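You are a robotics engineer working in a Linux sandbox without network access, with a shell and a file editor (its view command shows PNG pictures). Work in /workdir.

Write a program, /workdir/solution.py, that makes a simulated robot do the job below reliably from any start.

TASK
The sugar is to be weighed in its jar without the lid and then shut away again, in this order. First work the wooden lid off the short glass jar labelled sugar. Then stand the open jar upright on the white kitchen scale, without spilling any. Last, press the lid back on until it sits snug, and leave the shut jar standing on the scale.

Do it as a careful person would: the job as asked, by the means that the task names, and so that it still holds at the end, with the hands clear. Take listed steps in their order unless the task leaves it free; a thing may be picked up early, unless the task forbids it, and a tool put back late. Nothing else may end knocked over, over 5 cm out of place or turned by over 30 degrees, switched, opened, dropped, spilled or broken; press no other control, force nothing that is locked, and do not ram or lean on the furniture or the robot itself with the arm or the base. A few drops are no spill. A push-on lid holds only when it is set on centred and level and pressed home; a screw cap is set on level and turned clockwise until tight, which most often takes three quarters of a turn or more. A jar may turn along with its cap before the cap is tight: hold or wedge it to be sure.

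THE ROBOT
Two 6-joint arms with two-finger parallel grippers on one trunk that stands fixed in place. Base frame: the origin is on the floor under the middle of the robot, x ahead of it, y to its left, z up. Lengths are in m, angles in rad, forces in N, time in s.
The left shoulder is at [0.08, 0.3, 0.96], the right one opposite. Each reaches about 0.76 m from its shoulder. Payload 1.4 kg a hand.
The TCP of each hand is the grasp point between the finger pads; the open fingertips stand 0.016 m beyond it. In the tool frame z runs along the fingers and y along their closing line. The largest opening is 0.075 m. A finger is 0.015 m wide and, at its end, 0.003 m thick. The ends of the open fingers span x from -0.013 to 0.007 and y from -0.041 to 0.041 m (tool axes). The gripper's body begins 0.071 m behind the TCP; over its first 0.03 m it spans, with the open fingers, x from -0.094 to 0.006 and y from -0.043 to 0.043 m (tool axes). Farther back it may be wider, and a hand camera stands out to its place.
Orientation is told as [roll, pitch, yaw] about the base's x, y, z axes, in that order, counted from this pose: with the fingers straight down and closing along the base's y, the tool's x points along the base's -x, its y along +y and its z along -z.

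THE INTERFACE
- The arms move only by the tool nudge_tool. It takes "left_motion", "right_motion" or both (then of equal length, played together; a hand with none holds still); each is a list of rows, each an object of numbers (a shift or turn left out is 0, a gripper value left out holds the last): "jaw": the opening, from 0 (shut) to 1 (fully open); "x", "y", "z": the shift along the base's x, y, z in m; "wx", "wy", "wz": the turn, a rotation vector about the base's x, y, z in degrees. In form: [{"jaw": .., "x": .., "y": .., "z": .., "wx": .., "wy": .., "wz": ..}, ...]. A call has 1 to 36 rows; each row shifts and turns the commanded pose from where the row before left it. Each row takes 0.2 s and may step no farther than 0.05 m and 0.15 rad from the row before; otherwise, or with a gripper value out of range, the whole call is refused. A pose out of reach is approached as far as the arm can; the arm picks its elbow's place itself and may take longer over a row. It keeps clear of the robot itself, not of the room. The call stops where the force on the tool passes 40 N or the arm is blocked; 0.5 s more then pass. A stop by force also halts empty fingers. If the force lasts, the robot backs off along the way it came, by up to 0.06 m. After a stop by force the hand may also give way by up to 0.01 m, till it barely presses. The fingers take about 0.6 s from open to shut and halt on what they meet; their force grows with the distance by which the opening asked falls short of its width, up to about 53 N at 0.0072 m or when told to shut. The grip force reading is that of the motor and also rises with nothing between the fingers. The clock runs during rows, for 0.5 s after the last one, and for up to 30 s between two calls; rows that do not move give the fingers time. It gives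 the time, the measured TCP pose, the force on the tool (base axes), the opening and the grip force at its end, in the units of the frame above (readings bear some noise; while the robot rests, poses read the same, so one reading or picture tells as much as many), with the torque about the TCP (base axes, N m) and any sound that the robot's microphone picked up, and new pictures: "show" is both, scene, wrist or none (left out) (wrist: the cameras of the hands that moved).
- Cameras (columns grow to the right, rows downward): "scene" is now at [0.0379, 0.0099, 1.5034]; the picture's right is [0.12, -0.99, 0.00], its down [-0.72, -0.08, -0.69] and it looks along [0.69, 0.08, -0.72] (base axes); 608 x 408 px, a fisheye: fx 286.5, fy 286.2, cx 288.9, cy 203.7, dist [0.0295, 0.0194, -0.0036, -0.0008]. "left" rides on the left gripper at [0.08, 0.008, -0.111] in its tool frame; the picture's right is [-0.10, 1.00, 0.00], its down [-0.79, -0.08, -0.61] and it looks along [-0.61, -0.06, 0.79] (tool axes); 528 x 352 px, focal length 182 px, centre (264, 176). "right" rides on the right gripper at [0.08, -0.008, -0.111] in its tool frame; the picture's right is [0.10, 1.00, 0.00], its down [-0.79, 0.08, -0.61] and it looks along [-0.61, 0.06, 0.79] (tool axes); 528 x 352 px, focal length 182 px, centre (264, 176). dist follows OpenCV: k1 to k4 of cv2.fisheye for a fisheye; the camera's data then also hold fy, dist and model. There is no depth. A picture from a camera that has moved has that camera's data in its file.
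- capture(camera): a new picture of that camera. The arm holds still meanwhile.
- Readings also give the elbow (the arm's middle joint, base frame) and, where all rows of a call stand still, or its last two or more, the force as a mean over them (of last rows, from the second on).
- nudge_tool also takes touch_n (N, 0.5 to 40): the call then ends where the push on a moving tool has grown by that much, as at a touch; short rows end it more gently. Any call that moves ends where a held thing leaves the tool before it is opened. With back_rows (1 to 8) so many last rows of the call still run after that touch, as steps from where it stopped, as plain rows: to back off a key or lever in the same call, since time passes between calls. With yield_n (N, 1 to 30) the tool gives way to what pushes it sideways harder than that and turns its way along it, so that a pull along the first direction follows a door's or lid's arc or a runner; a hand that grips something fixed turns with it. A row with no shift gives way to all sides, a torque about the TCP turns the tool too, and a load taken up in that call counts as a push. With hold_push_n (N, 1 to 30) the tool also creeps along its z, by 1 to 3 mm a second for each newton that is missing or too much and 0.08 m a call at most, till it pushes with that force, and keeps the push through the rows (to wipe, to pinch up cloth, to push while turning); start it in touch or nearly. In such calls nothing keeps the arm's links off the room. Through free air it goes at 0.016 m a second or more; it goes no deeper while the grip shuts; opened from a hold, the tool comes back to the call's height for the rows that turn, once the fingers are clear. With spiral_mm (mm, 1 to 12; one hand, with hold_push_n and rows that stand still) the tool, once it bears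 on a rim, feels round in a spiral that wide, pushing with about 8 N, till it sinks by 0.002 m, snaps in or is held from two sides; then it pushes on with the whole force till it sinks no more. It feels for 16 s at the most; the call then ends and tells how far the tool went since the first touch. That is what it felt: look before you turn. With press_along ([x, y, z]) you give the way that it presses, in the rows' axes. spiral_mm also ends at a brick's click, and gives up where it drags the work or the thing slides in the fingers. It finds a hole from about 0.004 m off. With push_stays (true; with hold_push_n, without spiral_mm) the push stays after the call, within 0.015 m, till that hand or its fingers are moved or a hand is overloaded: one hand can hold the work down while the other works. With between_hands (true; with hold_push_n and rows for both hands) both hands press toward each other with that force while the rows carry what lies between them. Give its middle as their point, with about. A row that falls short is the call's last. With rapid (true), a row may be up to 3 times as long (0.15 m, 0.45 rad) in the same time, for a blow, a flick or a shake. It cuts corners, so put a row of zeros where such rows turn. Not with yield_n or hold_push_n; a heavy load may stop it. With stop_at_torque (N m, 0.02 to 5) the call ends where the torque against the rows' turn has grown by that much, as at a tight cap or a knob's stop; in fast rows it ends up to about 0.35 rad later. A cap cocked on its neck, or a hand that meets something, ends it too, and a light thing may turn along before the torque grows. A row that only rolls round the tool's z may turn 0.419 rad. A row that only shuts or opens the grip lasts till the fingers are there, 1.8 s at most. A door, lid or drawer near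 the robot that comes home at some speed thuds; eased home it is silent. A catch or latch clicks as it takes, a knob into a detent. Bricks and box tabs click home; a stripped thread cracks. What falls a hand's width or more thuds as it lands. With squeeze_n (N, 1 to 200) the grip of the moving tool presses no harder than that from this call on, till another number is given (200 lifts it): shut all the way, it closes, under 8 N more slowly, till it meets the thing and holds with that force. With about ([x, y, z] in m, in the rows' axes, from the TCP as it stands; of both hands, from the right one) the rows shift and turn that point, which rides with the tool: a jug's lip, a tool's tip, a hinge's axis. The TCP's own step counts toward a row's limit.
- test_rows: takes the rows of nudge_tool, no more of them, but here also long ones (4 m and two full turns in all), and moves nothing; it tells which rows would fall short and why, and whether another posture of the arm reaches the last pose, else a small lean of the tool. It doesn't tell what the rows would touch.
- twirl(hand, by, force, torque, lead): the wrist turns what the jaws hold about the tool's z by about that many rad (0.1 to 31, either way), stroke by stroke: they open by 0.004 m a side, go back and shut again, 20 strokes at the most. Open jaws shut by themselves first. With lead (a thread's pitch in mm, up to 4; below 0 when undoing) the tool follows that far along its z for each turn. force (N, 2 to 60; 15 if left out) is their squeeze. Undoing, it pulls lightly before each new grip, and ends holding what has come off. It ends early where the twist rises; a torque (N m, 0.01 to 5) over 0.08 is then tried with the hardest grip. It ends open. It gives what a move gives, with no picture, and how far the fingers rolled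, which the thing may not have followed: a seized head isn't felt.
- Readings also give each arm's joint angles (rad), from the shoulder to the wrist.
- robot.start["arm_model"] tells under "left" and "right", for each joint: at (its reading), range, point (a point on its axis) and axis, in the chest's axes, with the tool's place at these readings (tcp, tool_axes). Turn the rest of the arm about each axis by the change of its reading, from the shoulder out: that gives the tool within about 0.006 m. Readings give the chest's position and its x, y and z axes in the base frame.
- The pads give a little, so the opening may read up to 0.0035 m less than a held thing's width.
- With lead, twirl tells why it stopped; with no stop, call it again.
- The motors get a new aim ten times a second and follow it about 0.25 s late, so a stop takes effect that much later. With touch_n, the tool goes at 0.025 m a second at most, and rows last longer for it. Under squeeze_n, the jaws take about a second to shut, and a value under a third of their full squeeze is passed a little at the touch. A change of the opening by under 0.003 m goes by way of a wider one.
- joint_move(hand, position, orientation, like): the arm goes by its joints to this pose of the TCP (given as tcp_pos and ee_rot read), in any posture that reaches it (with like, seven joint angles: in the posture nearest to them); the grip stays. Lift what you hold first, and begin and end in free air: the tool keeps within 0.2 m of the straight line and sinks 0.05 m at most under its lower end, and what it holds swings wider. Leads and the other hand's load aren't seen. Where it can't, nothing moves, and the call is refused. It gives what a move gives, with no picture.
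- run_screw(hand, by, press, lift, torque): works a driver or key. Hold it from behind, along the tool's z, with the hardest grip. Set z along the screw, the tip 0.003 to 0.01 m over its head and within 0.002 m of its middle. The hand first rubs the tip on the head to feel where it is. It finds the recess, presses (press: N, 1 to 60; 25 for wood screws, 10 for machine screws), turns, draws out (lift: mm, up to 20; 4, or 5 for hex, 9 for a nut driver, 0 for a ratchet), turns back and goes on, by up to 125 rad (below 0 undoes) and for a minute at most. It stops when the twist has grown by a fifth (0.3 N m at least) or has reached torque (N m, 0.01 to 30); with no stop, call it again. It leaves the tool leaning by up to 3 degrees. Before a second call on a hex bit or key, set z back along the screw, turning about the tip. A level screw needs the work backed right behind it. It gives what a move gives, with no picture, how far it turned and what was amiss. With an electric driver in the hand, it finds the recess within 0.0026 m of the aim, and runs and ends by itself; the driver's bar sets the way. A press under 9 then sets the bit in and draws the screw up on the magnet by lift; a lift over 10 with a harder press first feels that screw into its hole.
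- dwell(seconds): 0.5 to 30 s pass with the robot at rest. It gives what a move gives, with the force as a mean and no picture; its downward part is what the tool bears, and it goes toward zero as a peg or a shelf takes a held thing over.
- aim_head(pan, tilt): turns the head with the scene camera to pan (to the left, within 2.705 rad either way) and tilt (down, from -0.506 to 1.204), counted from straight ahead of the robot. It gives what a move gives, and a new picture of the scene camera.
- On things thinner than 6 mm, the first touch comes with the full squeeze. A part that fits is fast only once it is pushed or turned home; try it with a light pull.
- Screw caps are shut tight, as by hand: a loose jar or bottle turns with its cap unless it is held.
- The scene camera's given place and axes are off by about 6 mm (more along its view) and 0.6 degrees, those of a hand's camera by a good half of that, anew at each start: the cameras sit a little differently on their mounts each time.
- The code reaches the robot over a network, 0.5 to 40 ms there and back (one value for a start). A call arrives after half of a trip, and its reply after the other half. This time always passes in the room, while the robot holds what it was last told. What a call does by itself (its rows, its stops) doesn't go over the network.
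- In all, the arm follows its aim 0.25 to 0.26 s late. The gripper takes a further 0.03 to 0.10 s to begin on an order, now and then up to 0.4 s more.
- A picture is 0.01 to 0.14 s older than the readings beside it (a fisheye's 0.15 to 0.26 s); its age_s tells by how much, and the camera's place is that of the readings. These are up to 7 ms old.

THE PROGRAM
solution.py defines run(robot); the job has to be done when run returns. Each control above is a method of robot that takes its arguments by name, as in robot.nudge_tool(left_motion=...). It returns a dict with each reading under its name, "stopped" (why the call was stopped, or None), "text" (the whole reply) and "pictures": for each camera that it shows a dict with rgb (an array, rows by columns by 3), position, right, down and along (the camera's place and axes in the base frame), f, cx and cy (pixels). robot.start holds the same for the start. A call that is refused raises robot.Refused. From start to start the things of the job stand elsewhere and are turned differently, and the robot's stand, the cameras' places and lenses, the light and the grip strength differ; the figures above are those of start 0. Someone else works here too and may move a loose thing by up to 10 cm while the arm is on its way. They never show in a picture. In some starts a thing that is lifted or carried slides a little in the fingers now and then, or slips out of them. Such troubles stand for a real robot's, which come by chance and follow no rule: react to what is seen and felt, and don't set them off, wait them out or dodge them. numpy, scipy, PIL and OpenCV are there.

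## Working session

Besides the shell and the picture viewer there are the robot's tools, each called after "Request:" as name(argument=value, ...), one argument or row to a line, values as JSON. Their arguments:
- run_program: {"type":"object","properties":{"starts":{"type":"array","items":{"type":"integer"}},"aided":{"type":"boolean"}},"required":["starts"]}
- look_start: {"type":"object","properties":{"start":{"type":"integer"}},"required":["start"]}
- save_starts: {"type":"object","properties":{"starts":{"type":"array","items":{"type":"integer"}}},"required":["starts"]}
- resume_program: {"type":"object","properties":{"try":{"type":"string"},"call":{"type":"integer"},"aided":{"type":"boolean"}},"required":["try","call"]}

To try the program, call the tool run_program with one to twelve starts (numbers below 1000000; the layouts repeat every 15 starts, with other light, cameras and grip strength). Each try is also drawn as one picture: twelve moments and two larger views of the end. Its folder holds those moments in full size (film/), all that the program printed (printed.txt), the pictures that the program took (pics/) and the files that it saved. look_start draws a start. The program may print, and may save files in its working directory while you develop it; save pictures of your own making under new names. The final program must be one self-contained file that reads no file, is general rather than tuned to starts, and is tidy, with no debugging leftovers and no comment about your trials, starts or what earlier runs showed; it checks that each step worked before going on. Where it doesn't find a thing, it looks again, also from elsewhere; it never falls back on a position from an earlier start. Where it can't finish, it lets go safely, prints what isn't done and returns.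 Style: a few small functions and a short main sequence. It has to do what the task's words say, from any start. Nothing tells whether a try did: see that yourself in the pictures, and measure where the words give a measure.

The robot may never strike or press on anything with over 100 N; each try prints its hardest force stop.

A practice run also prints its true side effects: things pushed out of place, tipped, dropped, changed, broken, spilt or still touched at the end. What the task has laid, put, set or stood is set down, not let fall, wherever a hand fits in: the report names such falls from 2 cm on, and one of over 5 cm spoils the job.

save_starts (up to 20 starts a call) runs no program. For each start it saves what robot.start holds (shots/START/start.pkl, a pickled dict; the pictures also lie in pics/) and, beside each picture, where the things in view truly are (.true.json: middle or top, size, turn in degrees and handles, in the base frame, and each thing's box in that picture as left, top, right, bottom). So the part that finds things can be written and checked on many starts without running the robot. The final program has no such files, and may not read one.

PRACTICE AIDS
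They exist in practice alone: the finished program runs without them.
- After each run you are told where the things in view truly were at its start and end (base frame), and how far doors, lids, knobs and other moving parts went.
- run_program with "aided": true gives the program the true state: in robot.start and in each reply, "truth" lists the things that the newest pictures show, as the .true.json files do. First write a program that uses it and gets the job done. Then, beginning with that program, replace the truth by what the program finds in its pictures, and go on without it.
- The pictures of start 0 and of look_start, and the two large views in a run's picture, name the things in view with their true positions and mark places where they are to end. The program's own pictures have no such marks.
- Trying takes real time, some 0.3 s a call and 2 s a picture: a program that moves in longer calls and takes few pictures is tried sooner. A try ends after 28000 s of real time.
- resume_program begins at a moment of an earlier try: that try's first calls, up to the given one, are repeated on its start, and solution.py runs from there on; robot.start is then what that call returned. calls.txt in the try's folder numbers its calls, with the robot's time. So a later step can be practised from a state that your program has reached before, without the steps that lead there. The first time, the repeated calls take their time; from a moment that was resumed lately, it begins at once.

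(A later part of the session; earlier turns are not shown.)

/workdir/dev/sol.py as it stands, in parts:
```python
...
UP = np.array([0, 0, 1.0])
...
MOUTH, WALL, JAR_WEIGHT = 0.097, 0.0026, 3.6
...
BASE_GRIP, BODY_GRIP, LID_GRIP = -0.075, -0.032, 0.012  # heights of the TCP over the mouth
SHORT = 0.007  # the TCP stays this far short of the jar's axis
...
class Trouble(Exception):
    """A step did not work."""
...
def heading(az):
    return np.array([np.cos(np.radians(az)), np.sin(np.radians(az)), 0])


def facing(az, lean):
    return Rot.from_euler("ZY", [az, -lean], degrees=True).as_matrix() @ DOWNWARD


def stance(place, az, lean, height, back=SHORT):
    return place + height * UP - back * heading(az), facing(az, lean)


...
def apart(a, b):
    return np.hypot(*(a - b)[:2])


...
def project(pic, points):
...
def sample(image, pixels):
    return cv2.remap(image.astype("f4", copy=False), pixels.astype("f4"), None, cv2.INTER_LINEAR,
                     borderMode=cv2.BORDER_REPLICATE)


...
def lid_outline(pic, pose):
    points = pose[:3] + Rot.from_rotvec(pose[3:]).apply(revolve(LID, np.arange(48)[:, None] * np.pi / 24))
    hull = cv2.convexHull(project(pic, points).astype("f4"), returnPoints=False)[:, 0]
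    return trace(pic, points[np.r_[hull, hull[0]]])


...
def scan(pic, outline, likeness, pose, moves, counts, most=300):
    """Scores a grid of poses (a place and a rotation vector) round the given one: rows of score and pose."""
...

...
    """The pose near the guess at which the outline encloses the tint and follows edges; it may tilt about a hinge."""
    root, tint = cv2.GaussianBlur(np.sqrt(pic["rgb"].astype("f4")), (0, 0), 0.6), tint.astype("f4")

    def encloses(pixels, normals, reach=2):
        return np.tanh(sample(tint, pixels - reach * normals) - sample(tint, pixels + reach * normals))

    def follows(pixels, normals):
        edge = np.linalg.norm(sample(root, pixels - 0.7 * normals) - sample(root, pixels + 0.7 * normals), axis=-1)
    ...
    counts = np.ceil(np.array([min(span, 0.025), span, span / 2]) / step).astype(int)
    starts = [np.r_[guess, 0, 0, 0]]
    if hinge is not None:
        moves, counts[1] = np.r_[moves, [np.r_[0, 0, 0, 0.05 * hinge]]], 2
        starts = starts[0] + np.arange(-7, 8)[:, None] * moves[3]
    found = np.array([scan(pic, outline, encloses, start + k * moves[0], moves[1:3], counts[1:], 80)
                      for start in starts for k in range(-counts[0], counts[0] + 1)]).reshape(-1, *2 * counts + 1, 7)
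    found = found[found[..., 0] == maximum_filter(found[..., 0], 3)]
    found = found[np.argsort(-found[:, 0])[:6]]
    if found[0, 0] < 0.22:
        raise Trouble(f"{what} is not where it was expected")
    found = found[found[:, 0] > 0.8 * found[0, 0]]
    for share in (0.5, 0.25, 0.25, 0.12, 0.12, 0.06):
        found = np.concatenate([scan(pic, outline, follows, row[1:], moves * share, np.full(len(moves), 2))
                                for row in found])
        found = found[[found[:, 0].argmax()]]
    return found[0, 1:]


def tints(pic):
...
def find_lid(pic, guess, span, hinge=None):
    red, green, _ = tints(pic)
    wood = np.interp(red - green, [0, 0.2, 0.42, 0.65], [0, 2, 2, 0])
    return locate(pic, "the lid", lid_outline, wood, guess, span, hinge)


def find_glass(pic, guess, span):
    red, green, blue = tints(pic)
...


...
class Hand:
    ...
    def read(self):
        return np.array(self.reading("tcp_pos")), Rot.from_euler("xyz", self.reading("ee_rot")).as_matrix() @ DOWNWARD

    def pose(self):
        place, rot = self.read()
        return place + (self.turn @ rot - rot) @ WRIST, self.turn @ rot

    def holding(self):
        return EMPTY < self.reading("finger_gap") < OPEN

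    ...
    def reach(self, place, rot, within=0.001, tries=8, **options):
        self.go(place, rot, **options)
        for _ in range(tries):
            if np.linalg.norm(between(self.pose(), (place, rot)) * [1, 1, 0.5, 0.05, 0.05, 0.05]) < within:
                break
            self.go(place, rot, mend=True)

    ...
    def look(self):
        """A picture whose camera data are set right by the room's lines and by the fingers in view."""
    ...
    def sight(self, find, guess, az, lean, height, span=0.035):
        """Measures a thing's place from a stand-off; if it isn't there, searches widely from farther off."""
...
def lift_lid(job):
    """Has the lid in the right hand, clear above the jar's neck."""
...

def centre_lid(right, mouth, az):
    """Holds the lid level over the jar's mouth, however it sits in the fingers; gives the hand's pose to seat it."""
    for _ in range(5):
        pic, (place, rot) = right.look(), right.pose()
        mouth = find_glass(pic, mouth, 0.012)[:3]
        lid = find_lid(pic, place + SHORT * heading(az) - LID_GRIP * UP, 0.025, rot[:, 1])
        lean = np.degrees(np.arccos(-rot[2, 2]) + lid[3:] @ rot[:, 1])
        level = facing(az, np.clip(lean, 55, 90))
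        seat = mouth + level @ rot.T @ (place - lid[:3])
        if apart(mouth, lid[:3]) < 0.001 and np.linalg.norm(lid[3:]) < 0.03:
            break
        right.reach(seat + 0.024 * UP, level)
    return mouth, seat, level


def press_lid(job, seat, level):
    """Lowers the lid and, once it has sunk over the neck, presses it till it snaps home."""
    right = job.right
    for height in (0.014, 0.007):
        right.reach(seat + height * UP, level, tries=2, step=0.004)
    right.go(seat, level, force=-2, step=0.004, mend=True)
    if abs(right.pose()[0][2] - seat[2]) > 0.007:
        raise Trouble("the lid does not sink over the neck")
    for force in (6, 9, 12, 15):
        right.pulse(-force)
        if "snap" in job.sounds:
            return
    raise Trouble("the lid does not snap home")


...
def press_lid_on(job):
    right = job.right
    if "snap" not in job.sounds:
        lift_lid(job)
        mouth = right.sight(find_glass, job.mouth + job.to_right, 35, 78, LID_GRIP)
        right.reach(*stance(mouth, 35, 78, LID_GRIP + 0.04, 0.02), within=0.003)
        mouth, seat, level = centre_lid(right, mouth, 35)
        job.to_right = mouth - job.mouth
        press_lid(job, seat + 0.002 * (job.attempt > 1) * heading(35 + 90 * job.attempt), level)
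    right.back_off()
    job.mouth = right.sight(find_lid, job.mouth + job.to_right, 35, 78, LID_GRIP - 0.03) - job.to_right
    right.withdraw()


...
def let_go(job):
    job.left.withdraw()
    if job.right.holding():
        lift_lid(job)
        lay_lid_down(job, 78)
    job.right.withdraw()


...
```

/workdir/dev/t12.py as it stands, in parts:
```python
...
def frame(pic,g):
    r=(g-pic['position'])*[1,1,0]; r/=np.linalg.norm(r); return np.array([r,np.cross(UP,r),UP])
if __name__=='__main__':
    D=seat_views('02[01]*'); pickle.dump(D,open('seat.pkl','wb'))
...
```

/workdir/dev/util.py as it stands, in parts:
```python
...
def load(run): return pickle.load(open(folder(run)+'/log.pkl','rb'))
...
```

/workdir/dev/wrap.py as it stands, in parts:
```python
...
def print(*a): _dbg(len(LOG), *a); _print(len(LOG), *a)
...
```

```bash
cd /workdir/dev && cat > t36.py <<'E'
import sol,pickle,inspect,numpy as np
from sol import *
from t12 import frame
from multiprocessing import Pool
cv2.setNumThreads(1)
np.set_printoptions(precision=2,suppress=True,linewidth=200)
D=[d for d in pickle.load(open('gv.pkl','rb')) if not(d['run'] in('024_start21','024_start24') and d['n']>180 and d['range']<.17)]
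src=inspect.getsource(sol.locate)
a=src.index("    found = found[np.argsort"); 
src=src[:a]+'''    found = found[np.argsort(-found[:, 0])[:8]]
    out=[]
    for row in found:
        c=row[0]
        for share in (0.5, 0.25, 0.25, 0.12):
            f = scan(pic, outline, follows, row[1:], moves * share, np.full(len(moves), 2)); row=f[f[:,0].argmax()]
            if share==0.5: first=row[0]
        z=np.zeros(3,int)
        out.append(np.r_[row[1:4],c,first,row[0],scan(pic,outline,encloses,row[1:],moves,z)[0,0]])
    return np.array(out)
'''
exec(src,sol.__dict__)
def one(i):
    d=D[i]; g=d['ref']+np.random.default_rng(i).normal(size=3)*[.008,.008,.004]
    o=sol.find_glass(d['pic'],g,0.035); F=frame(d['pic'],d['ref'])
    return np.c_[(o[:,:3]-d['ref'])@F.T*1e3,o[:,3:],(o[:,:3]-g)@F.T*1e3]
if __name__=='__main__':
    with Pool(2) as P: R=P.map(one,range(len(D)))
    pickle.dump(([{k:d[k] for k in d if k!='pic'} for d in D],R),open('cand.pkl','wb'))
E
time python t36.py; cat > t37.py <<'E'
import pickle,numpy as np
np.set_printoptions(precision=2,suppress=True,linewidth=200)
D,R=pickle.load(open('cand.pkl','rb'))
rules={'now':lambda o:o[:,4]-9*(o[:,3]<.8*o[0,3])-9*(np.arange(len(o))>5),'coarse':lambda o:o[:,3],'.9':lambda o:o[:,4]-9*(o[:,3]<.9*o[0,3]),'c+f':lambda o:o[:,3]+o[:,5],'c+2f':lambda o:o[:,3]+2*o[:,5],'c2+f':lambda o:o[:,6]+o[:,5],'c2+2f':lambda o:o[:,6]+2*o[:,5],'fine':lambda o:o[:,5]}
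for k,f in rules.items():
    E=np.array([o[f(o).argmax()] for o in R]); bad=np.abs(E[:,:3]).max(1)>7
    print(k,bad.sum(),[(D[i]['run'][1:].replace('start',''),D[i]['n'],D[i]['hand'][0],round(D[i]['range']*1e3),round(E[i,0])) for i in np.flatnonzero(bad)])
    if k=='c+f':
        for h,a,b in (('left',0,.17),('left',.17,.21),('left',.21,1),('right',0,.15),('right',.15,1)):
            m=np.array([d['hand']==h and a<d['range']<b for d in D])&~bad; print('     ',h,a,m.sum(),E[m,:3].mean(0),E[m,:3].std(0),'score',np.percentile(E[m,3],[0,10,50]))
for d,o in zip(D,R):
    if d['run'] in('024_start21','024_start24') and d['hand']=='right' and d['range']>.2: print(d['run'],d['n']); print(o[:4,:7])
E
python t37.py
```

```text
now 21 [('20_6', 119, 'l', 236, -9), ('21_14', 113, 'l', 222, 9), ('21_3', 131, 'r', 126, 36), ('21_9', 80, 'l', 190, -8), ('21_9', 113, 'l', 233, -8), ('22_16', 98, 'l', 187, -8), ('22_16', 100, 'l', 189, -8), ('22_16', 104, 'l', 159, -11), ('22_16', 133, 'l', 225, -9), ('22_17', 116, 'r', 194, 25), ('22_23', 85, 'l', 155, -5), ('22_24', 77, 'l', 191, -7), ('22_24', 111, 'l', 226, -9), ('22_25', 118, 'r', 178, -23), ('22_26', 91, 'l', 183, -9), ('22_26', 98, 'l', 150, -6), ('22_26', 127, 'l', 217, -8), ('24_18', 117, 'r', 227, 7), ('24_21', 126, 'r', 233, 42), ('24_21', 168, 'r', 160, -7), ('24_24', 178, 'r', 229, 21)]
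coarse 24 [('20_6', 119, 'l', 236, 20), ('20_8', 113, 'l', 225, 35), ('21_12', 113, 'l', 230, 11), ('21_14', 113, 'l', 222, 9), ('21_2', 136, 'l', 230, 25), ('21_3', 118, 'l', 225, 13), ('21_3', 131, 'r', 126, 41), ('21_5', 116, 'l', 228, 27), ('21_9', 80, 'l', 190, -8), ('21_9', 113, 'l', 233, -8), ('22_16', 98, 'l', 187, -8), ('22_16', 100, 'l', 189, -8), ('22_16', 104, 'l', 159, -11), ('22_16', 133, 'l', 225, 18), ('22_17', 114, 'l', 239, 13), ('22_20', 125, 'l', 209, 26), ('22_23', 85, 'l', 155, -5), ('22_24', 77, 'l', 191, -7), ('22_24', 111, 'l', 226, -9), ('22_26', 91, 'l', 183, -9), ('22_26', 98, 'l', 150, -6), ('22_26', 127, 'l', 217, -8), ('24_18', 117, 'r', 227, 7), ('24_21', 126, 'r', 233, 9)]
.9 18 [('20_6', 119, 'l', 236, 20), ('21_14', 113, 'l', 222, 9), ('21_3', 131, 'r', 126, 41), ('21_9', 80, 'l', 190, -8), ('21_9', 113, 'l', 233, -8), ('22_16', 98, 'l', 187, -8), ('22_16', 100, 'l', 189, -8), ('22_16', 104, 'l', 159, -11), ('22_16', 133, 'l', 225, -9), ('22_23', 85, 'l', 155, -5), ('22_24', 77, 'l', 191, -7), ('22_24', 111, 'l', 226, -9), ('22_26', 91, 'l', 183, -9), ('22_26', 98, 'l', 150, -6), ('22_26', 127, 'l', 217, -8), ('24_18', 117, 'r', 227, 7), ('24_21', 126, 'r', 233, 42), ('24_21', 168, 'r', 160, -7)]
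c+f 16 [('20_6', 119, 'l', 236, 20), ('21_14', 113, 'l', 222, 9), ('21_9', 80, 'l', 190, -8), ('21_9', 113, 'l', 233, -8), ('22_16', 98, 'l', 187, -8), ('22_16', 100, 'l', 189, -8), ('22_16', 104, 'l', 159, -11), ('22_23', 85, 'l', 155, -5), ('22_24', 77, 'l', 191, -7), ('22_24', 111, 'l', 226, -9), ('22_26', 91, 'l', 183, -9), ('22_26', 98, 'l', 150, -6), ('22_26', 127, 'l', 217, -8), ('24_18', 117, 'r', 227, 7), ('24_21', 126, 'r', 233, 42), ('24_21', 168, 'r', 160, -7)]
      left 0 25 [-2.48 -0.08 -1.77] [1.9  0.68 1.57] score [0.37 0.4  0.46]
      left 0.17 45 [-2.25  0.03 -1.43] [2.39 0.79 1.97] score [0.44 0.48 0.51]
      left 0.21 27 [-2.43 -0.1  -1.35] [2.77 0.6  1.91] score [0.47 0.49 0.55]
      right 0 77 [-0.12 -0.32  0.64] [1.3  0.57 0.63] score [0.44 0.58 0.63]
      right 0.15 26 [-0.1  -0.28  0.36] [2.4  0.8  0.72] score [0.55 0.55 0.59]
c+2f 16 [('20_6', 119, 'l', 236, -9), ('21_14', 113, 'l', 222, 9), ('21_9', 80, 'l', 190, -8), ('21_9', 113, 'l', 233, -8), ('22_16', 98, 'l', 187, -8), ('22_16', 100, 'l', 189, -8), ('22_16', 104, 'l', 159, -11), ('22_23', 85, 'l', 155, -5), ('22_24', 77, 'l', 191, -7), ('22_24', 111, 'l', 226, -9), ('22_26', 91, 'l', 183, -9), ('22_26', 98, 'l', 150, -6), ('22_26', 127, 'l', 217, -8), ('24_18', 117, 'r', 227, 7), ('24_21', 126, 'r', 233, 42), ('24_21', 168, 'r', 160, -7)]
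c2+f 16 [('20_6', 119, 'l', 236, -9), ('21_14', 113, 'l', 222, 9), ('21_9', 80, 'l', 190, -8), ('21_9', 113, 'l', 233, -8), ('22_16', 98, 'l', 187, -8), ('22_16', 100, 'l', 189, -8), ('22_16', 104, 'l', 159, -11), ('22_16', 133, 'l', 225, -9), ('22_23', 85, 'l', 155, -5), ('22_24', 77, 'l', 191, -7), ('22_24', 111, 'l', 226, -9), ('22_26', 91, 'l', 183, -9), ('22_26', 98, 'l', 150, -6), ('22_26', 127, 'l', 217, -8), ('24_18', 117, 'r', 227, 7), ('24_21', 126, 'r', 233, 42)]
c2+2f 16 [('20_6', 119, 'l', 236, -9), ('21_14', 113, 'l', 222, 9), ('21_9', 80, 'l', 190, -8), ('21_9', 113, 'l', 233, -8), ('22_16', 98, 'l', 187, -8), ('22_16', 100, 'l', 189, -8), ('22_16', 104, 'l', 159, -11), ('22_16', 133, 'l', 225, -9), ('22_23', 85, 'l', 155, -5), ('22_24', 77, 'l', 191, -7), ('22_24', 111, 'l', 226, -9), ('22_26', 91, 'l', 183, -9), ('22_26', 98, 'l', 150, -6), ('22_26', 127, 'l', 217, -8), ('24_18', 117, 'r', 227, 7), ('24_21', 126, 'r', 233, 42)]
fine 24 [('20_6', 119, 'l', 236, -9), ('21_1', 96, 'l', 185, 54), ('21_1', 98, 'l', 183, 43), ('21_14', 113, 'l', 222, 9), ('21_3', 86, 'l', 186, 44), ('21_9', 80, 'l', 190, -8), ('21_9', 113, 'l', 233, -8), ('22_16', 98, 'l', 187, -8), ('22_16', 100, 'l', 189, -8), ('22_16', 104, 'l', 159, -11), ('22_17', 116, 'r', 194, 25), ('22_23', 85, 'l', 155, -5), ('22_24', 77, 'l', 191, -7), ('22_24', 111, 'l', 226, -9), ('22_25', 88, 'l', 183, 54), ('22_25', 118, 'r', 178, -21), ('22_26', 91, 'l', 183, -9), ('22_26', 94, 'l', 180, 41), ('22_26', 98, 'l', 150, -6), ('22_26', 127, 'l', 217, -8), ('24_18', 117, 'r', 227, -38), ('24_21', 126, 'r', 233, 42), ('24_21', 168, 'r', 160, -7), ('24_24', 178, 'r', 229, 36)]
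024_start21 126
[[  9.16   0.47   1.08   0.61   0.65   0.67   0.56]
 [ 41.54   4.24  -0.34   0.57   0.74   0.74   0.57]
 [ 30.34   5.44 -16.75   0.41   0.6    0.6    0.39]
 [ 41.6    4.25  12.81   0.41   0.65   0.65   0.4 ]]
024_start24 178
[[ 0.71  1.75  0.57  0.66  0.67  0.69  0.6 ]
 [24.06  4.98  0.72  0.61  0.66  0.68  0.54]
 [32.53 -3.06  0.76  0.57  0.69  0.7   0.54]
 [20.91 -3.97  0.53  0.56  0.7   0.7   0.55]]
real	0m57.756s
user	1m43.085s
sys	0m8.843s
```

```bash
cd /workdir/dev && python - <<'E'
s=open('sol.py').read()
def rep(a,b):
    global s
    assert s.count(a)==1,a
    s=s.replace(a,b)
rep('''    found = found[found[:, 0] > 0.8 * found[0, 0]]
    for share in (0.5, 0.25, 0.25, 0.12, 0.12, 0.06):
        found = np.concatenate([scan(pic, outline, follows, row[1:], moves * share, np.full(len(moves), 2))
                                for row in found])
        found = found[[found[:, 0].argmax()]]
    return found[0, 1:]
''','''    found = found[found[:, 0] > 0.8 * found[0, 0]]
    for row in found:
        for share in (0.5, 0.25, 0.25, 0.12, 0.12, 0.06):
            near = scan(pic, outline, follows, row[1:], moves * share, np.full(len(moves), 2))
            row[1:] = near[near[:, 0].argmax(), 1:]
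        row[0] += near[:, 0].max() - 0.1 * np.sum((row[1:4] - guess) ** 2) / span ** 2
    return found[found[:, 0].argmax(), 1:]
''')
open('sol.py','w').write(s)
E
cat > t38.py <<'E'
import sol,pickle,numpy as np,util
from sol import *
from t12 import frame
from multiprocessing import Pool
cv2.setNumThreads(1)
D=[d for d in pickle.load(open('seatR.pkl','rb')) if d['run']!='022_start22']
def lid(a):
    i,P=a; v=D[i]['pic']; sol.LID=np.array(P)/1000
    p=find_lid(v,v['tcp']+SHORT*heading(35)-LID_GRIP*UP,0.025,v['rot'][:,1])
    root=cv2.GaussianBlur(np.sqrt(v['rgb'].astype('f4')),(0,0),0.6); pts,n=lid_outline(v,p); u=project(v,pts)[None]
    e=np.linalg.norm(sample(root,u-.7*n)-sample(root,u+.7*n),axis=-1)
    return p,(e/(e+2)).mean()
def glass(i): return find_glass(D[i]['pic'],D[i]['G']+MOUTH*UP+np.random.default_rng(i).normal(size=3)*.003,0.015)
if __name__=='__main__':
  with Pool(2) as P:
    Gs=P.map(glass,range(len(D)))
    for k in ([[34.7,0],[35.5,1],[35.5,18.5],[34,20]],[[34,0],[35.5,1.5],[35.5,17.5],[33,20]],[[33.5,0],[35.5,2],[35.5,18],[33.5,20]],[[34.7,0],[35.5,1],[35.5,16.5],[34.5,18.8],[32,20]],[[33,0],[35.5,2.5],[35.5,18.5],[34,20]]):
        E=[]
        for d,(p,s),q in zip(D,P.map(lid,[(i,k) for i in range(len(D))]),Gs):
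            v=d['pic']; G=p[:3]+Rot.from_rotvec(p[3:]).apply(0.01*UP)-0.01*UP-(d['L']-d['J']); t=np.degrees(p[3:]@v['rot'][:,1])
            E.append(np.r_[frame(v,G)@(q[:3]-G)*1e3,t-np.sign(t)*d['tilt']*(d['tilt']>2),s*1000])
        E=np.array(E); print(k,'mean',E.mean(0),'std',E.std(0)[:4],'min',E.min(0)[:4],'max',E.max(0)[:4])
E
time python t38.py; grep -h "centre_lid right" ../runs/024_start{0,18,19,22}/debug.txt | sed 's/array//g' | cut -c1-220; python util.py 024_start24 24 33 | cut -c1-200
```

```text
[[34.7, 0], [35.5, 1], [35.5, 18.5], [34, 20]] mean [ -0.1  -0.3   0.6  -1.3 661.3] std [1.1 0.5 0.6 0.7] min [-1.9 -1.5 -0.9 -3.1] max [2.5 0.7 1.9 0.2]
[[34, 0], [35.5, 1.5], [35.5, 17.5], [33, 20]] mean [  1.1  -0.1   1.   -0.7 668.1] std [1.  0.5 0.5 0.6] min [-0.9 -1.4 -0.3 -2.3] max [4.2 0.6 2.3 1.1]
[[33.5, 0], [35.5, 2], [35.5, 18], [33.5, 20]] mean [  1.   -0.2   1.2  -0.9 664.7] std [1.  0.5 0.5 0.6] min [-1.2 -1.4 -0.1 -2.3] max [3.8 0.6 2.5 0.7]
[[34.7, 0], [35.5, 1], [35.5, 16.5], [34.5, 18.8], [32, 20]] mean [  0.9  -0.2   0.7  -0.8 668.8] std [1.  0.5 0.5 0.7] min [-1.1 -1.3 -0.7 -2.7] max [3.  0.7 2.  0.8]
[[33, 0], [35.5, 2.5], [35.5, 18.5], [34, 20]] mean [  0.9  -0.2   1.5  -1.1 659.8] std [1.  0.5 0.6 0.6] min [-1.3 -1.3 -0.3 -2.6] max [3.9 0.6 2.8 0.4]
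149 press_lid_on/centre_lid right t 172 [ 554.3 -167.5 1045.1] az 35 th 77.8 roll -0.1 turn [-3.  -0.4 -0. ] gap 0.0681 [('jar', ([ 571., -154.,  995.]), 0), ('lid', ([ 556., -165., 1034.]), 1)]
152 press_lid_on/centre_lid right t 175 [ 570.7 -156.9 1032.2] az 35 th 76.6 roll -0.1 turn [-3.1 -0.5 -0. ] gap 0.0681 [('jar', ([ 571., -154.,  995.]), 0), ('lid', ([ 572., -154., 1020.]), 1)]
120 press_lid_on/centre_lid right t 130 [ 601.6  -68.7 1049.4] az 35 th 77.9 roll -0.0 turn [-0.2  0.9 -1.4] gap 0.0679 [('jar', ([615., -54., 995.]), 0), ('lid', ([ 600.,  -64., 1037.]), 2)]
122 press_lid_on/centre_lid right t 133 [ 615.5  -58.8 1033.8] az 35 th 74.8 roll -0.1 turn [-0.2  0.9 -1.3] gap 0.0679 [('jar', ([615., -54., 995.]), 0), ('lid', ([ 615.,  -54., 1021.]), 1)]
136 press_lid_on/centre_lid right t 148 [ 580.1  -54.5 1052.6] az 35 th 77.6 roll 0.1 turn [-1.7  7.6  0.5] gap 0.0698 [('jar', ([622., -54., 995.]), 0), ('lid', ([ 613.,  -61., 1038.]), 1)]
142 press_lid_on/centre_lid right t 154 [ 589.   -46.9 1032.9] az 35 th 77.0 roll -0.1 turn [-1.8  7.5  0.7] gap 0.0698 [('jar', ([622., -54., 995.]), 0), ('lid', ([ 622.,  -54., 1018.]), 1)]
141 press_lid_on/centre_lid right t 160 [ 606.6 -117.7 1047.8] az 35 th 77.7 roll -0.1 turn [-1.7 -0.8  0.5] gap 0.0696 [('jar', ([ 620., -109.,  995.]), 0), ('lid', ([ 606., -118., 1035.]), 0)]
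151 press_lid_on/centre_lid right t 168 [ 620.  -109.1 1031.5] az 35 th 76.0 roll 0.1 turn [-1.7 -0.8  0.6] gap 0.0696 [('jar', ([ 620., -109.,  995.]), 0), ('lid', ([ 620., -109., 1018.]), 2)]
155 press_lid_on/centre_lid right t 172 [ 619.  -110.7 1032.3] az 35 th 77.1 roll -0.2 turn [-1.8 -0.8  0.7] gap 0.0696 [('jar', ([ 620., -109.,  995.]), 0), ('lid', ([ 619., -110., 1019.]), 1)]
161 press_lid_on/centre_lid right t 178 [ 621.7 -109.9 1034.7] az 35 th 76.8 roll -0.1 turn [-1.7 -0.9  0.7] gap 0.0696 [('jar', ([ 620., -109.,  995.]), 0), ('lid', ([ 622., -110., 1021.]), 1)]
165 press_lid_on/centre_lid right t 182 [ 621.2 -109.3 1031.4] az 35 th 75.8 roll -0.0 turn [-1.7 -0.9  0.8] gap 0.0696 [('jar', ([ 620., -109.,  995.]), 0), ('lid', ([ 621., -110., 1018.]), 2)]
24 ing_to_edge/carry/look l 1 d [0. 0. 0.] [0. 0. 0.] at [575.7 242.5 950.1] th 67.4 lead [13.5 -1.  43.5] [-0.7 -6.7  0.4] F [ 0.4 -0.2 -6.3] 0.0718 54.8  
25 to_edge/carry/reach/go l 1 d [0.8 1.9 0.9] [-0.2 -0.2  0.6] at [575.8 242.9 950.3] th 67.4 lead [14.1  0.5 44.3] [-0.8 -6.9  0.8] F [ 1.1 -0.4 -4.4] 0.0718 54.7  
26 to_edge/carry/reach/go l 1 d [-0.6  1.2 10.1] [-0.5 -0.9  0.5] at [575.4 244.2 957.8] th 68.0 lead [13.9  0.4 46.9] [-0.8 -7.2  0.8] F [ 3.3 -1.1 -7.3] 0.0718 55.1  
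27 bring_to_edge/carry/go l 1 d [-0.2 -0.1  2.6] [-0.1 -0.4 -0. ] at [574.9 243.7 960.8] th 68.2 lead [14.2  0.9 46.5] [-0.9 -7.5  0.7] F [ 4.3 -0.1 -6.1] 0.0718 54.4  
28 ing_to_edge/carry/look l 1 d [0. 0. 0.] [0. 0. 0.] at [575.  244.1 960.8] th 68.1 lead [14.1  0.5 46.5] [-0.9 -7.5  0.6] F [ 0.6  0.  -5.6] 0.0718 55.0  
29 to_edge/carry/reach/go l 1 d [0.1 0.8 0. ] [-0.1  0.   0.3] at [575.2 244.8 960.7] th 68.2 lead [14.   0.6 46.6] [-1.  -7.5  1. ] F [ 0.8 -0.8 -5.9] 0.0718 54.9  
30 bring_to_edge/carry/go l 2 d [  1.  -18.   -0.3] [-0.2 -0.2 -4. ] at [576.3 231.7 964.9] th 68.8 lead [14.  -4.3 42.1] [-0.9 -7.  -0.3] F [-4.3  0.6 -5.4] 0.0718 55.0  
31 bring_to_edge/carry/go l 3 d [  0.9 -23.   -4.6] [ 0.6  0.3 -5.7] at [585.5 207.8 988.2] th 73.2 lead [ 5.7 -3.4 14.2] [-0.1 -2.3 -0.4] F [-2.4  0.5 -1.6] 0.0676 54.7  
32 rk_lid_off/withdraw/go r 1 d [0. 0. 0.] [0. 0. 0.] at [ 361.  -360.2 1068. ] th 24.5 lead [-1.   2.9  4.7] [ 0.5 -0.5  0.3] F [ 0.6  1.2 -0.3] 0.075 0.0  
33 back_off/release/relax l 2 d [ -5.7   2.8 -12.6] [0.1 2.4 0.7] at [585.6 208.8 987.7] th 73.1 lead [-0.1 -1.6  2.1] [ 0. -0.  0.] F [1.2 0.5 0.6] 0.0676 55.2  
real	2m52.012s
user	5m17.995s
sys	0m4.730s
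```

```bash
cd /workdir/dev && python - <<'E'
s=open('sol.py').read()
def rep(a,b):
    global s
    assert s.count(a)==1,a
    s=s.replace(a,b)
a=s.index('def centre_lid'); b=s.index('def press_lid(')
s=s[:a]+'''def centre_lid(right, guess, az):
    """Holds the lid level over the jar's mouth, however it sits in the fingers; gives the hand's pose to seat it."""
    for k in range(6):
        pic, (place, rot) = right.look(), right.pose()
        mouth = find_glass(pic, guess, 0.015 if k else 0.04)[:3]
        guess = guess if k else mouth
        lid = find_lid(pic, place + SHORT * heading(az) - LID_GRIP * UP, 0.025, rot[:, 1])
        lean = np.degrees(np.arccos(-rot[2, 2]) + lid[3:] @ rot[:, 1])
        level = facing(az, np.clip(lean, 50, 92))
        seat = mouth + level @ rot.T @ (place - lid[:3])
        if apart(mouth, lid[:3]) < 0.0008 + 0.0004 * k and np.linalg.norm(lid[3:]) < 0.04:
            return mouth, seat, level
        right.reach(seat + 0.024 * UP, level)
    raise Trouble("the lid does not line up with the jar")


'''+s[b:]
rep('''        mouth = right.sight(find_glass, job.mouth + job.to_right, 35, 78, LID_GRIP)
        right.reach(*stance(mouth, 35, 78, LID_GRIP + 0.04, 0.02), within=0.003)
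        mouth, seat, level = centre_lid(right, mouth, 35)
''','''        az = 35 + 8 * (-1) ** job.attempt * (job.attempt > 0)
        mouth = right.sight(find_glass, job.mouth + job.to_right, az, 78, LID_GRIP - 0.015)
        right.reach(*stance(mouth, az, 78, LID_GRIP + 0.035, 0.045), within=0.003)
        mouth, seat, level = centre_lid(right, mouth, az)
''')
rep('''    if job.right.holding():
        lift_lid(job)
        lay''','''    if job.right.holding() and job.attempt < 4:
        if not job.attempt:
            lift_lid(job)
        lay''')
rep('''def locate(pic, what, outline, tint, guess, span, hinge=None, contrast=2.0, blend=0.0):''','''def locate(pic, what, outline, tint, guess, span, hinge=None, contrast=2.0, blend=0.0, least=0.22):''')
rep('if found[0, 0] < 0.22:','if found[0, 0] < least:')
rep('''    return locate(pic, "the jar", glass_outline, (green - (red + blue) / 2) / 0.03, guess, span, None, 0.25, 0.2)''','''    glass = (green - (red + blue) / 2) / 0.03
    return locate(pic, "the jar", glass_outline, glass, guess, span, contrast=0.25, blend=0.2, least=0.3)''')
open('sol.py','w').write(s)
E
grep -h "find_lid\|find_glass" ../runs/024_start{0,18,19,22}/debug.txt | awk '{print $1,$NF}' | sort | awk '{a[$1]=a[$1]" "$2} END{for(k in a)print k,substr(a[k],1,80)}'; sed -n '/^76 /,/stand_jar/p' ../runs/024_start0/debug.txt | sed 's/array//g' | cut -c1-230; cat sol.py wrap.py > ../solution.py
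```

```text
find_lid  0.37 0.39 0.39 0.39 0.45 0.45 0.45 0.47 0.50 0.52 0.53 0.53 0.54 0.55 0.57 0.58
find_glass  0.48 0.53 0.54 0.55 0.55 0.55 0.57 0.57 0.59 0.59 0.61 0.61 0.61 0.62 0.62 0.62
76 hold_lid_aside: stopped in row 4 (right hand): the held thing left the tool; the commanded pose is now the measured one
       spot_lid [524.    0.  977.7] 0.00
       spot_fallen_lid [524.    0.  977.7] 0.00
87 hold_lid_aside/lift_lid/pick_up_lid/grasp/sight right t 103 [ 446.6  -52.4 1036.9] az 33 th 76.5 roll -0.2 turn [-3.7 -0.6  0.1] gap 0.0752 [('jar', ([536.,   1., 977.]), 0), ('lid', ([537.,   1., 978.]), 0)]
       find_lid [538.5   1.6 977. ] 0.90
89 hold_lid_aside/lift_lid/pick_up_lid/grasp right t 105 [ 480.8  -32.8 1000.7] az 33 th 77.5 roll -0.4 turn [-3.9 -0.8  0.4] gap 0.0752 [('jar', ([536.,   1., 977.]), 0), ('lid', ([537.,   1., 978.]), 0)]
       find_lid [538.   -0.9 978.3] 0.68
92 hold_lid_aside/lift_lid/pick_up_lid/grasp right t 108 [513.8 -16.6 990.1] az 33 th 78.1 roll 0.2 turn [-3.9 -0.7  0.3] gap 0.0752 [('jar', ([536.,   1., 977.]), 0), ('lid', ([537.,   1., 978.]), 0)]
       find_lid [537.3  -1.9 978.4] 0.64
       spot_pan [ 559. -162.  898.] 0.00
105 stand_jar_on_scale/grasp/sight left t 125 [449.   46.2 999.6] az -27 th 80.1 roll -0.5 turn [ 0.8 -2.3 -1. ] gap 0.0751 [('jar', ([536.,   1., 977.]), 0), ('lid', ([ 574., -324., 1022.]), 1)]
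```

View /workdir/runs/024_start0/film.png

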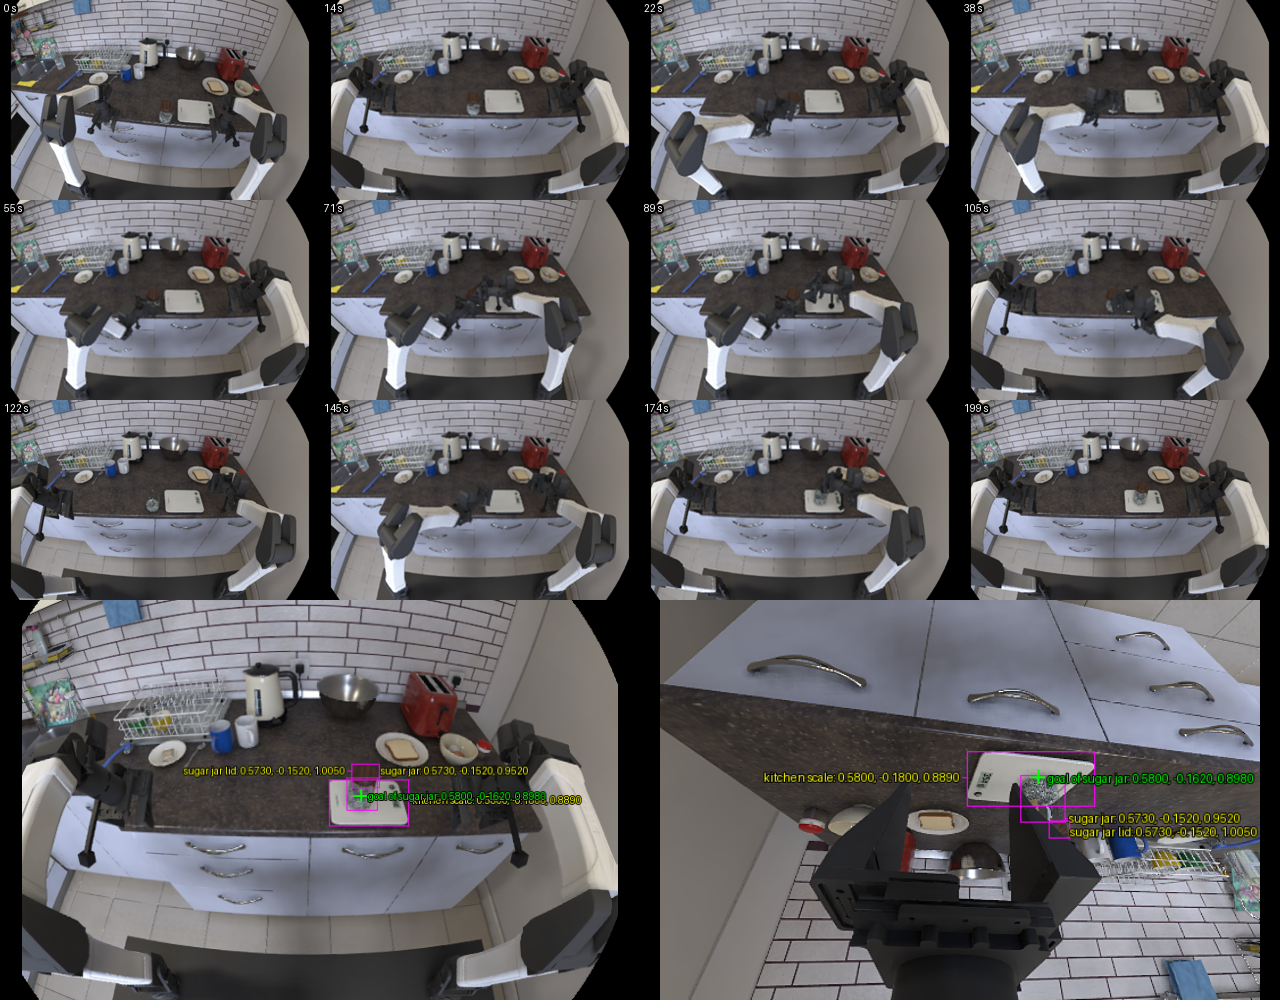

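Request:
run_program(
  starts=[21,24,3,27,28,29],
  aided=true,
)

```text
start 21: the program ran to its end; ended at 222 s after 190 calls; force stops 0; side effects: none; picture: runs/025_start21/film.png
truly, at the start (base frame, m): sugar jar middle [0.687, 0.116, 0.934], turned -26.0 degrees; kitchen scale pan top [0.58, -0.112, 0.898], turned 0.0 degrees; kitchen scale middle [0.58, -0.13, 0.889], turned 0.0 degrees; cutlery drawer middle [0.698, 0.335, 0.743], slid to 0.0 (shut 0.0, open 0.4); sugar jar lid middle [0.687, 0.116, 0.987], turned -26.0 degrees; slice of bread middle [0.834, -0.3, 0.893]; side plate middle [0.835, -0.3, 0.89], turned -90.0 degrees; egg middle [0.791, -0.513, 0.908], turned 162.0 degrees; left food cupboard door middle [0.513, -0.164, 0.475], turned to 0.0 degrees (shut 0.0, open 95.0)
truly, at the end (base frame, m): sugar jar middle [0.572, -0.105, 0.952], turned -55.0 degrees; kitchen scale pan top [0.58, -0.112, 0.898], turned 0.0 degrees; sugar jar lid middle [0.572, -0.105, 1.005], turned -90.0 degrees; kitchen scale tare button middle [0.635, -0.216, 0.899], slid to -0.0 (shut 0.0, open 0.002); kitchen scale middle [0.58, -0.13, 0.889], turned 0.0 degrees
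truly, parts that move: cutlery drawer slides from 0 (shut) to 400 (open) mm: 0 at the start, 0 to 0 on the way, 0 at the end; left food cupboard door turns from 0 (shut) to 95 (open) degrees: 0 at the start, 0 to 0 on the way, 0 at the end; kitchen scale tare button slides from 0 (shut) to 2 (open) mm: -0 at the start, -0 to -0 on the way, -0 at the end; kettle switch turns from 0 (shut) to 14 (open) degrees: 0 at the start, 0 to 0 on the way, 0 at the end; kettle lid turns from 0 (shut) to 82 (open) degrees: -0 at the start, -0 to -0 on the way, -0 at the end; toaster browning dial turns from 0 (shut) to 250 (open) degrees: 100 at the start, 100 to 100 on the way, 100 at the end
34 work_lid_off: the jar has slipped or is caught
190 Done: the shut jar stands on the scale.

start 24: the program ran to its end; ended at 182 s after 151 calls; force stops 0; side effects: none; picture: runs/025_start24/film.png
truly, at the start (base frame, m): sugar jar middle [0.571, 0.242, 0.934], turned -156.0 degrees; kitchen scale pan top [0.63, -0.062, 0.898], turned 0.0 degrees; sugar jar lid middle [0.571, 0.242, 0.987], turned -156.0 degrees; kitchen scale tare button middle [0.685, -0.166, 0.899], slid to -0.0 (shut 0.0, open 0.002); kitchen scale middle [0.63, -0.08, 0.889], turned 0.0 degrees; cutlery drawer middle [0.748, 0.385, 0.743], slid to 0.0 (shut 0.0, open 0.4)
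truly, at the end (base frame, m): sugar jar middle [0.627, -0.053, 0.952], turned 166.0 degrees; kitchen scale pan top [0.63, -0.062, 0.898], turned 0.0 degrees; sugar jar lid middle [0.627, -0.053, 1.005], turned 138.0 degrees; kitchen scale tare button middle [0.685, -0.166, 0.899], slid to -0.0 (shut 0.0, open 0.002); kitchen scale middle [0.63, -0.08, 0.889], turned 0.0 degrees
truly, parts that move: kitchen scale tare button slides from 0 (shut) to 2 (open) mm: -0 at the start, -0 to -0 on the way, -0 at the end; cutlery drawer slides from 0 (shut) to 400 (open) mm: 0 at the start, 0 to 0 on the way, 0 at the end; kettle switch turns from 0 (shut) to 14 (open) degrees: 0 at the start, 0 to 0 on the way, 0 at the end; toaster browning dial turns from 0 (shut) to 250 (open) degrees: 100 at the start, 100 to 100 on the way, 100 at the end
151 Done: the shut jar stands on the scale.

start 3: the program ran to its end; ended at 176 s after 146 calls; force stops 0; side effects: none; picture: runs/025_start3/film.png
truly, at the start (base frame, m): sugar jar middle [0.584, 0.248, 0.934], turned 156.0 degrees; kitchen scale pan top [0.63, -0.062, 0.898], turned 0.0 degrees; sugar jar lid middle [0.584, 0.248, 0.987], turned 156.0 degrees; kitchen scale tare button middle [0.685, -0.166, 0.899], slid to -0.0 (shut 0.0, open 0.002); kitchen scale middle [0.63, -0.08, 0.889], turned 0.0 degrees; cutlery drawer middle [0.748, 0.385, 0.743], slid to 0.0 (shut 0.0, open 0.4)
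truly, at the end (base frame, m): sugar jar middle [0.622, -0.053, 0.952], turned 117.0 degrees; kitchen scale pan top [0.63, -0.062, 0.898], turned 0.0 degrees; sugar jar lid middle [0.622, -0.053, 1.005], turned 80.0 degrees; kitchen scale tare button middle [0.685, -0.166, 0.899], slid to -0.0 (shut 0.0, open 0.002); kitchen scale middle [0.63, -0.08, 0.889], turned 0.0 degrees
truly, parts that move: kitchen scale tare button slides from 0 (shut) to 2 (open) mm: -0 at the start, -0 to -0 on the way, -0 at the end; cutlery drawer slides from 0 (shut) to 400 (open) mm: 0 at the start, 0 to 0 on the way, 0 at the end; toaster browning dial turns from 0 (shut) to 250 (open) degrees: 100 at the start, 100 to 100 on the way, 100 at the end
146 Done: the shut jar stands on the scale.

start 27: the program ran to its end; ended at 177 s after 150 calls; force stops 0; side effects: none; picture: runs/025_start27/film.png
truly, at the start (base frame, m): sugar jar middle [0.646, 0.136, 0.934], turned -42.0 degrees; kitchen scale pan top [0.63, -0.112, 0.898], turned 0.0 degrees; kitchen scale middle [0.63, -0.13, 0.889], turned 0.0 degrees; sugar jar lid middle [0.646, 0.136, 0.987], turned -42.0 degrees; cutlery drawer middle [0.748, 0.335, 0.743], slid to 0.0 (shut 0.0, open 0.4)
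truly, at the end (base frame, m): sugar jar middle [0.615, -0.109, 0.952], turned -67.0 degrees; kitchen scale pan top [0.63, -0.112, 0.898], turned 0.0 degrees; sugar jar lid middle [0.615, -0.109, 1.005], turned -102.0 degrees; kitchen scale tare button middle [0.685, -0.216, 0.899], slid to -0.0 (shut 0.0, open 0.002); kitchen scale middle [0.63, -0.13, 0.889], turned 0.0 degrees
truly, parts that move: cutlery drawer slides from 0 (shut) to 400 (open) mm: 0 at the start, 0 to 0 on the way, 0 at the end; kettle switch turns from 0 (shut) to 14 (open) degrees: 0 at the start, 0 to 0 on the way, 0 at the end; kitchen scale tare button slides from 0 (shut) to 2 (open) mm: -0 at the start, -0 to -0 on the way, -0 at the end; toaster browning dial turns from 0 (shut) to 250 (open) degrees: 100 at the start, 100 to 100 on the way, 100 at the end
150 Done: the shut jar stands on the scale.

start 28: the program ran to its end; ended at 251 s after 215 calls; force stops 0; side effects: none; picture: runs/025_start28/film.png
truly, at the start (base frame, m): sugar jar middle [0.682, 0.036, 0.934], turned -1.0 degrees; kitchen scale pan top [0.68, -0.112, 0.898], turned 0.0 degrees; kitchen scale middle [0.68, -0.13, 0.889], turned 0.0 degrees; kitchen scale tare button middle [0.735, -0.216, 0.899], slid to -0.0 (shut 0.0, open 0.002); sugar jar lid middle [0.682, 0.036, 0.987], turned -1.0 degrees; cutlery drawer middle [0.798, 0.335, 0.743], slid to 0.0 (shut 0.0, open 0.4)
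truly, at the end (base frame, m): sugar jar middle [0.673, -0.102, 0.952], turned -23.0 degrees; kitchen scale pan top [0.68, -0.112, 0.898], turned 0.0 degrees; sugar jar lid middle [0.673, -0.102, 1.005], turned -63.0 degrees; kitchen scale middle [0.68, -0.13, 0.889], turned 0.0 degrees; kitchen scale tare button middle [0.735, -0.216, 0.899], slid to -0.0 (shut 0.0, open 0.002)
truly, parts that move: kitchen scale tare button slides from 0 (shut) to 2 (open) mm: -0 at the start, -0 to -0 on the way, -0 at the end; cutlery drawer slides from 0 (shut) to 400 (open) mm: 0 at the start, 0 to 0 on the way, 0 at the end; kettle switch turns from 0 (shut) to 14 (open) degrees: 0 at the start, 0 to 0 on the way, 0 at the end; toaster browning dial turns from 0 (shut) to 250 (open) degrees: 100 at the start, 100 to 100 on the way, 100 at the end
98 stand_jar_on_scale: the jar has slipped or is caught
119 stand_jar_on_scale: the jar has slipped or is caught
189 press_lid_on: the lid does not line up with the jar
215 Done: the shut jar stands on the scale.

start 29: the program ran to its end; ended at 206 s after 182 calls; force stops 0; side effects: none; picture: runs/025_start29/film.png
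truly, at the start (base frame, m): sugar jar middle [0.579, 0.1, 0.934], turned -19.0 degrees; kitchen scale pan top [0.63, -0.062, 0.898], turned 0.0 degrees; sugar jar lid middle [0.579, 0.1, 0.987], turned -19.0 degrees; kitchen scale tare button middle [0.685, -0.166, 0.899], slid to -0.0 (shut 0.0, open 0.002); kitchen scale middle [0.63, -0.08, 0.889], turned 0.0 degrees; cutlery drawer middle [0.748, 0.385, 0.743], slid to 0.0 (shut 0.0, open 0.4)
truly, at the end (base frame, m): sugar jar middle [0.627, -0.054, 0.952], turned -43.0 degrees; kitchen scale pan top [0.63, -0.062, 0.898], turned 0.0 degrees; sugar jar lid middle [0.627, -0.054, 1.005], turned -83.0 degrees; kitchen scale tare button middle [0.685, -0.166, 0.899], slid to -0.0 (shut 0.0, open 0.002); kitchen scale middle [0.63, -0.08, 0.889], turned 0.0 degrees
truly, parts that move: kitchen scale tare button slides from 0 (shut) to 2 (open) mm: -0 at the start, -0 to -0 on the way, -0 at the end; cutlery drawer slides from 0 (shut) to 400 (open) mm: 0 at the start, 0 to 0 on the way, 0 at the end; kettle switch turns from 0 (shut) to 14 (open) degrees: 0 at the start, 0 to 0 on the way, 0 at the end; toaster browning dial turns from 0 (shut) to 250 (open) degrees: 100 at the start, 100 to 100 on the way, 100 at the end
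32 work_lid_off: the jar has slipped or is caught
182 Done: the shut jar stands on the scale.
```

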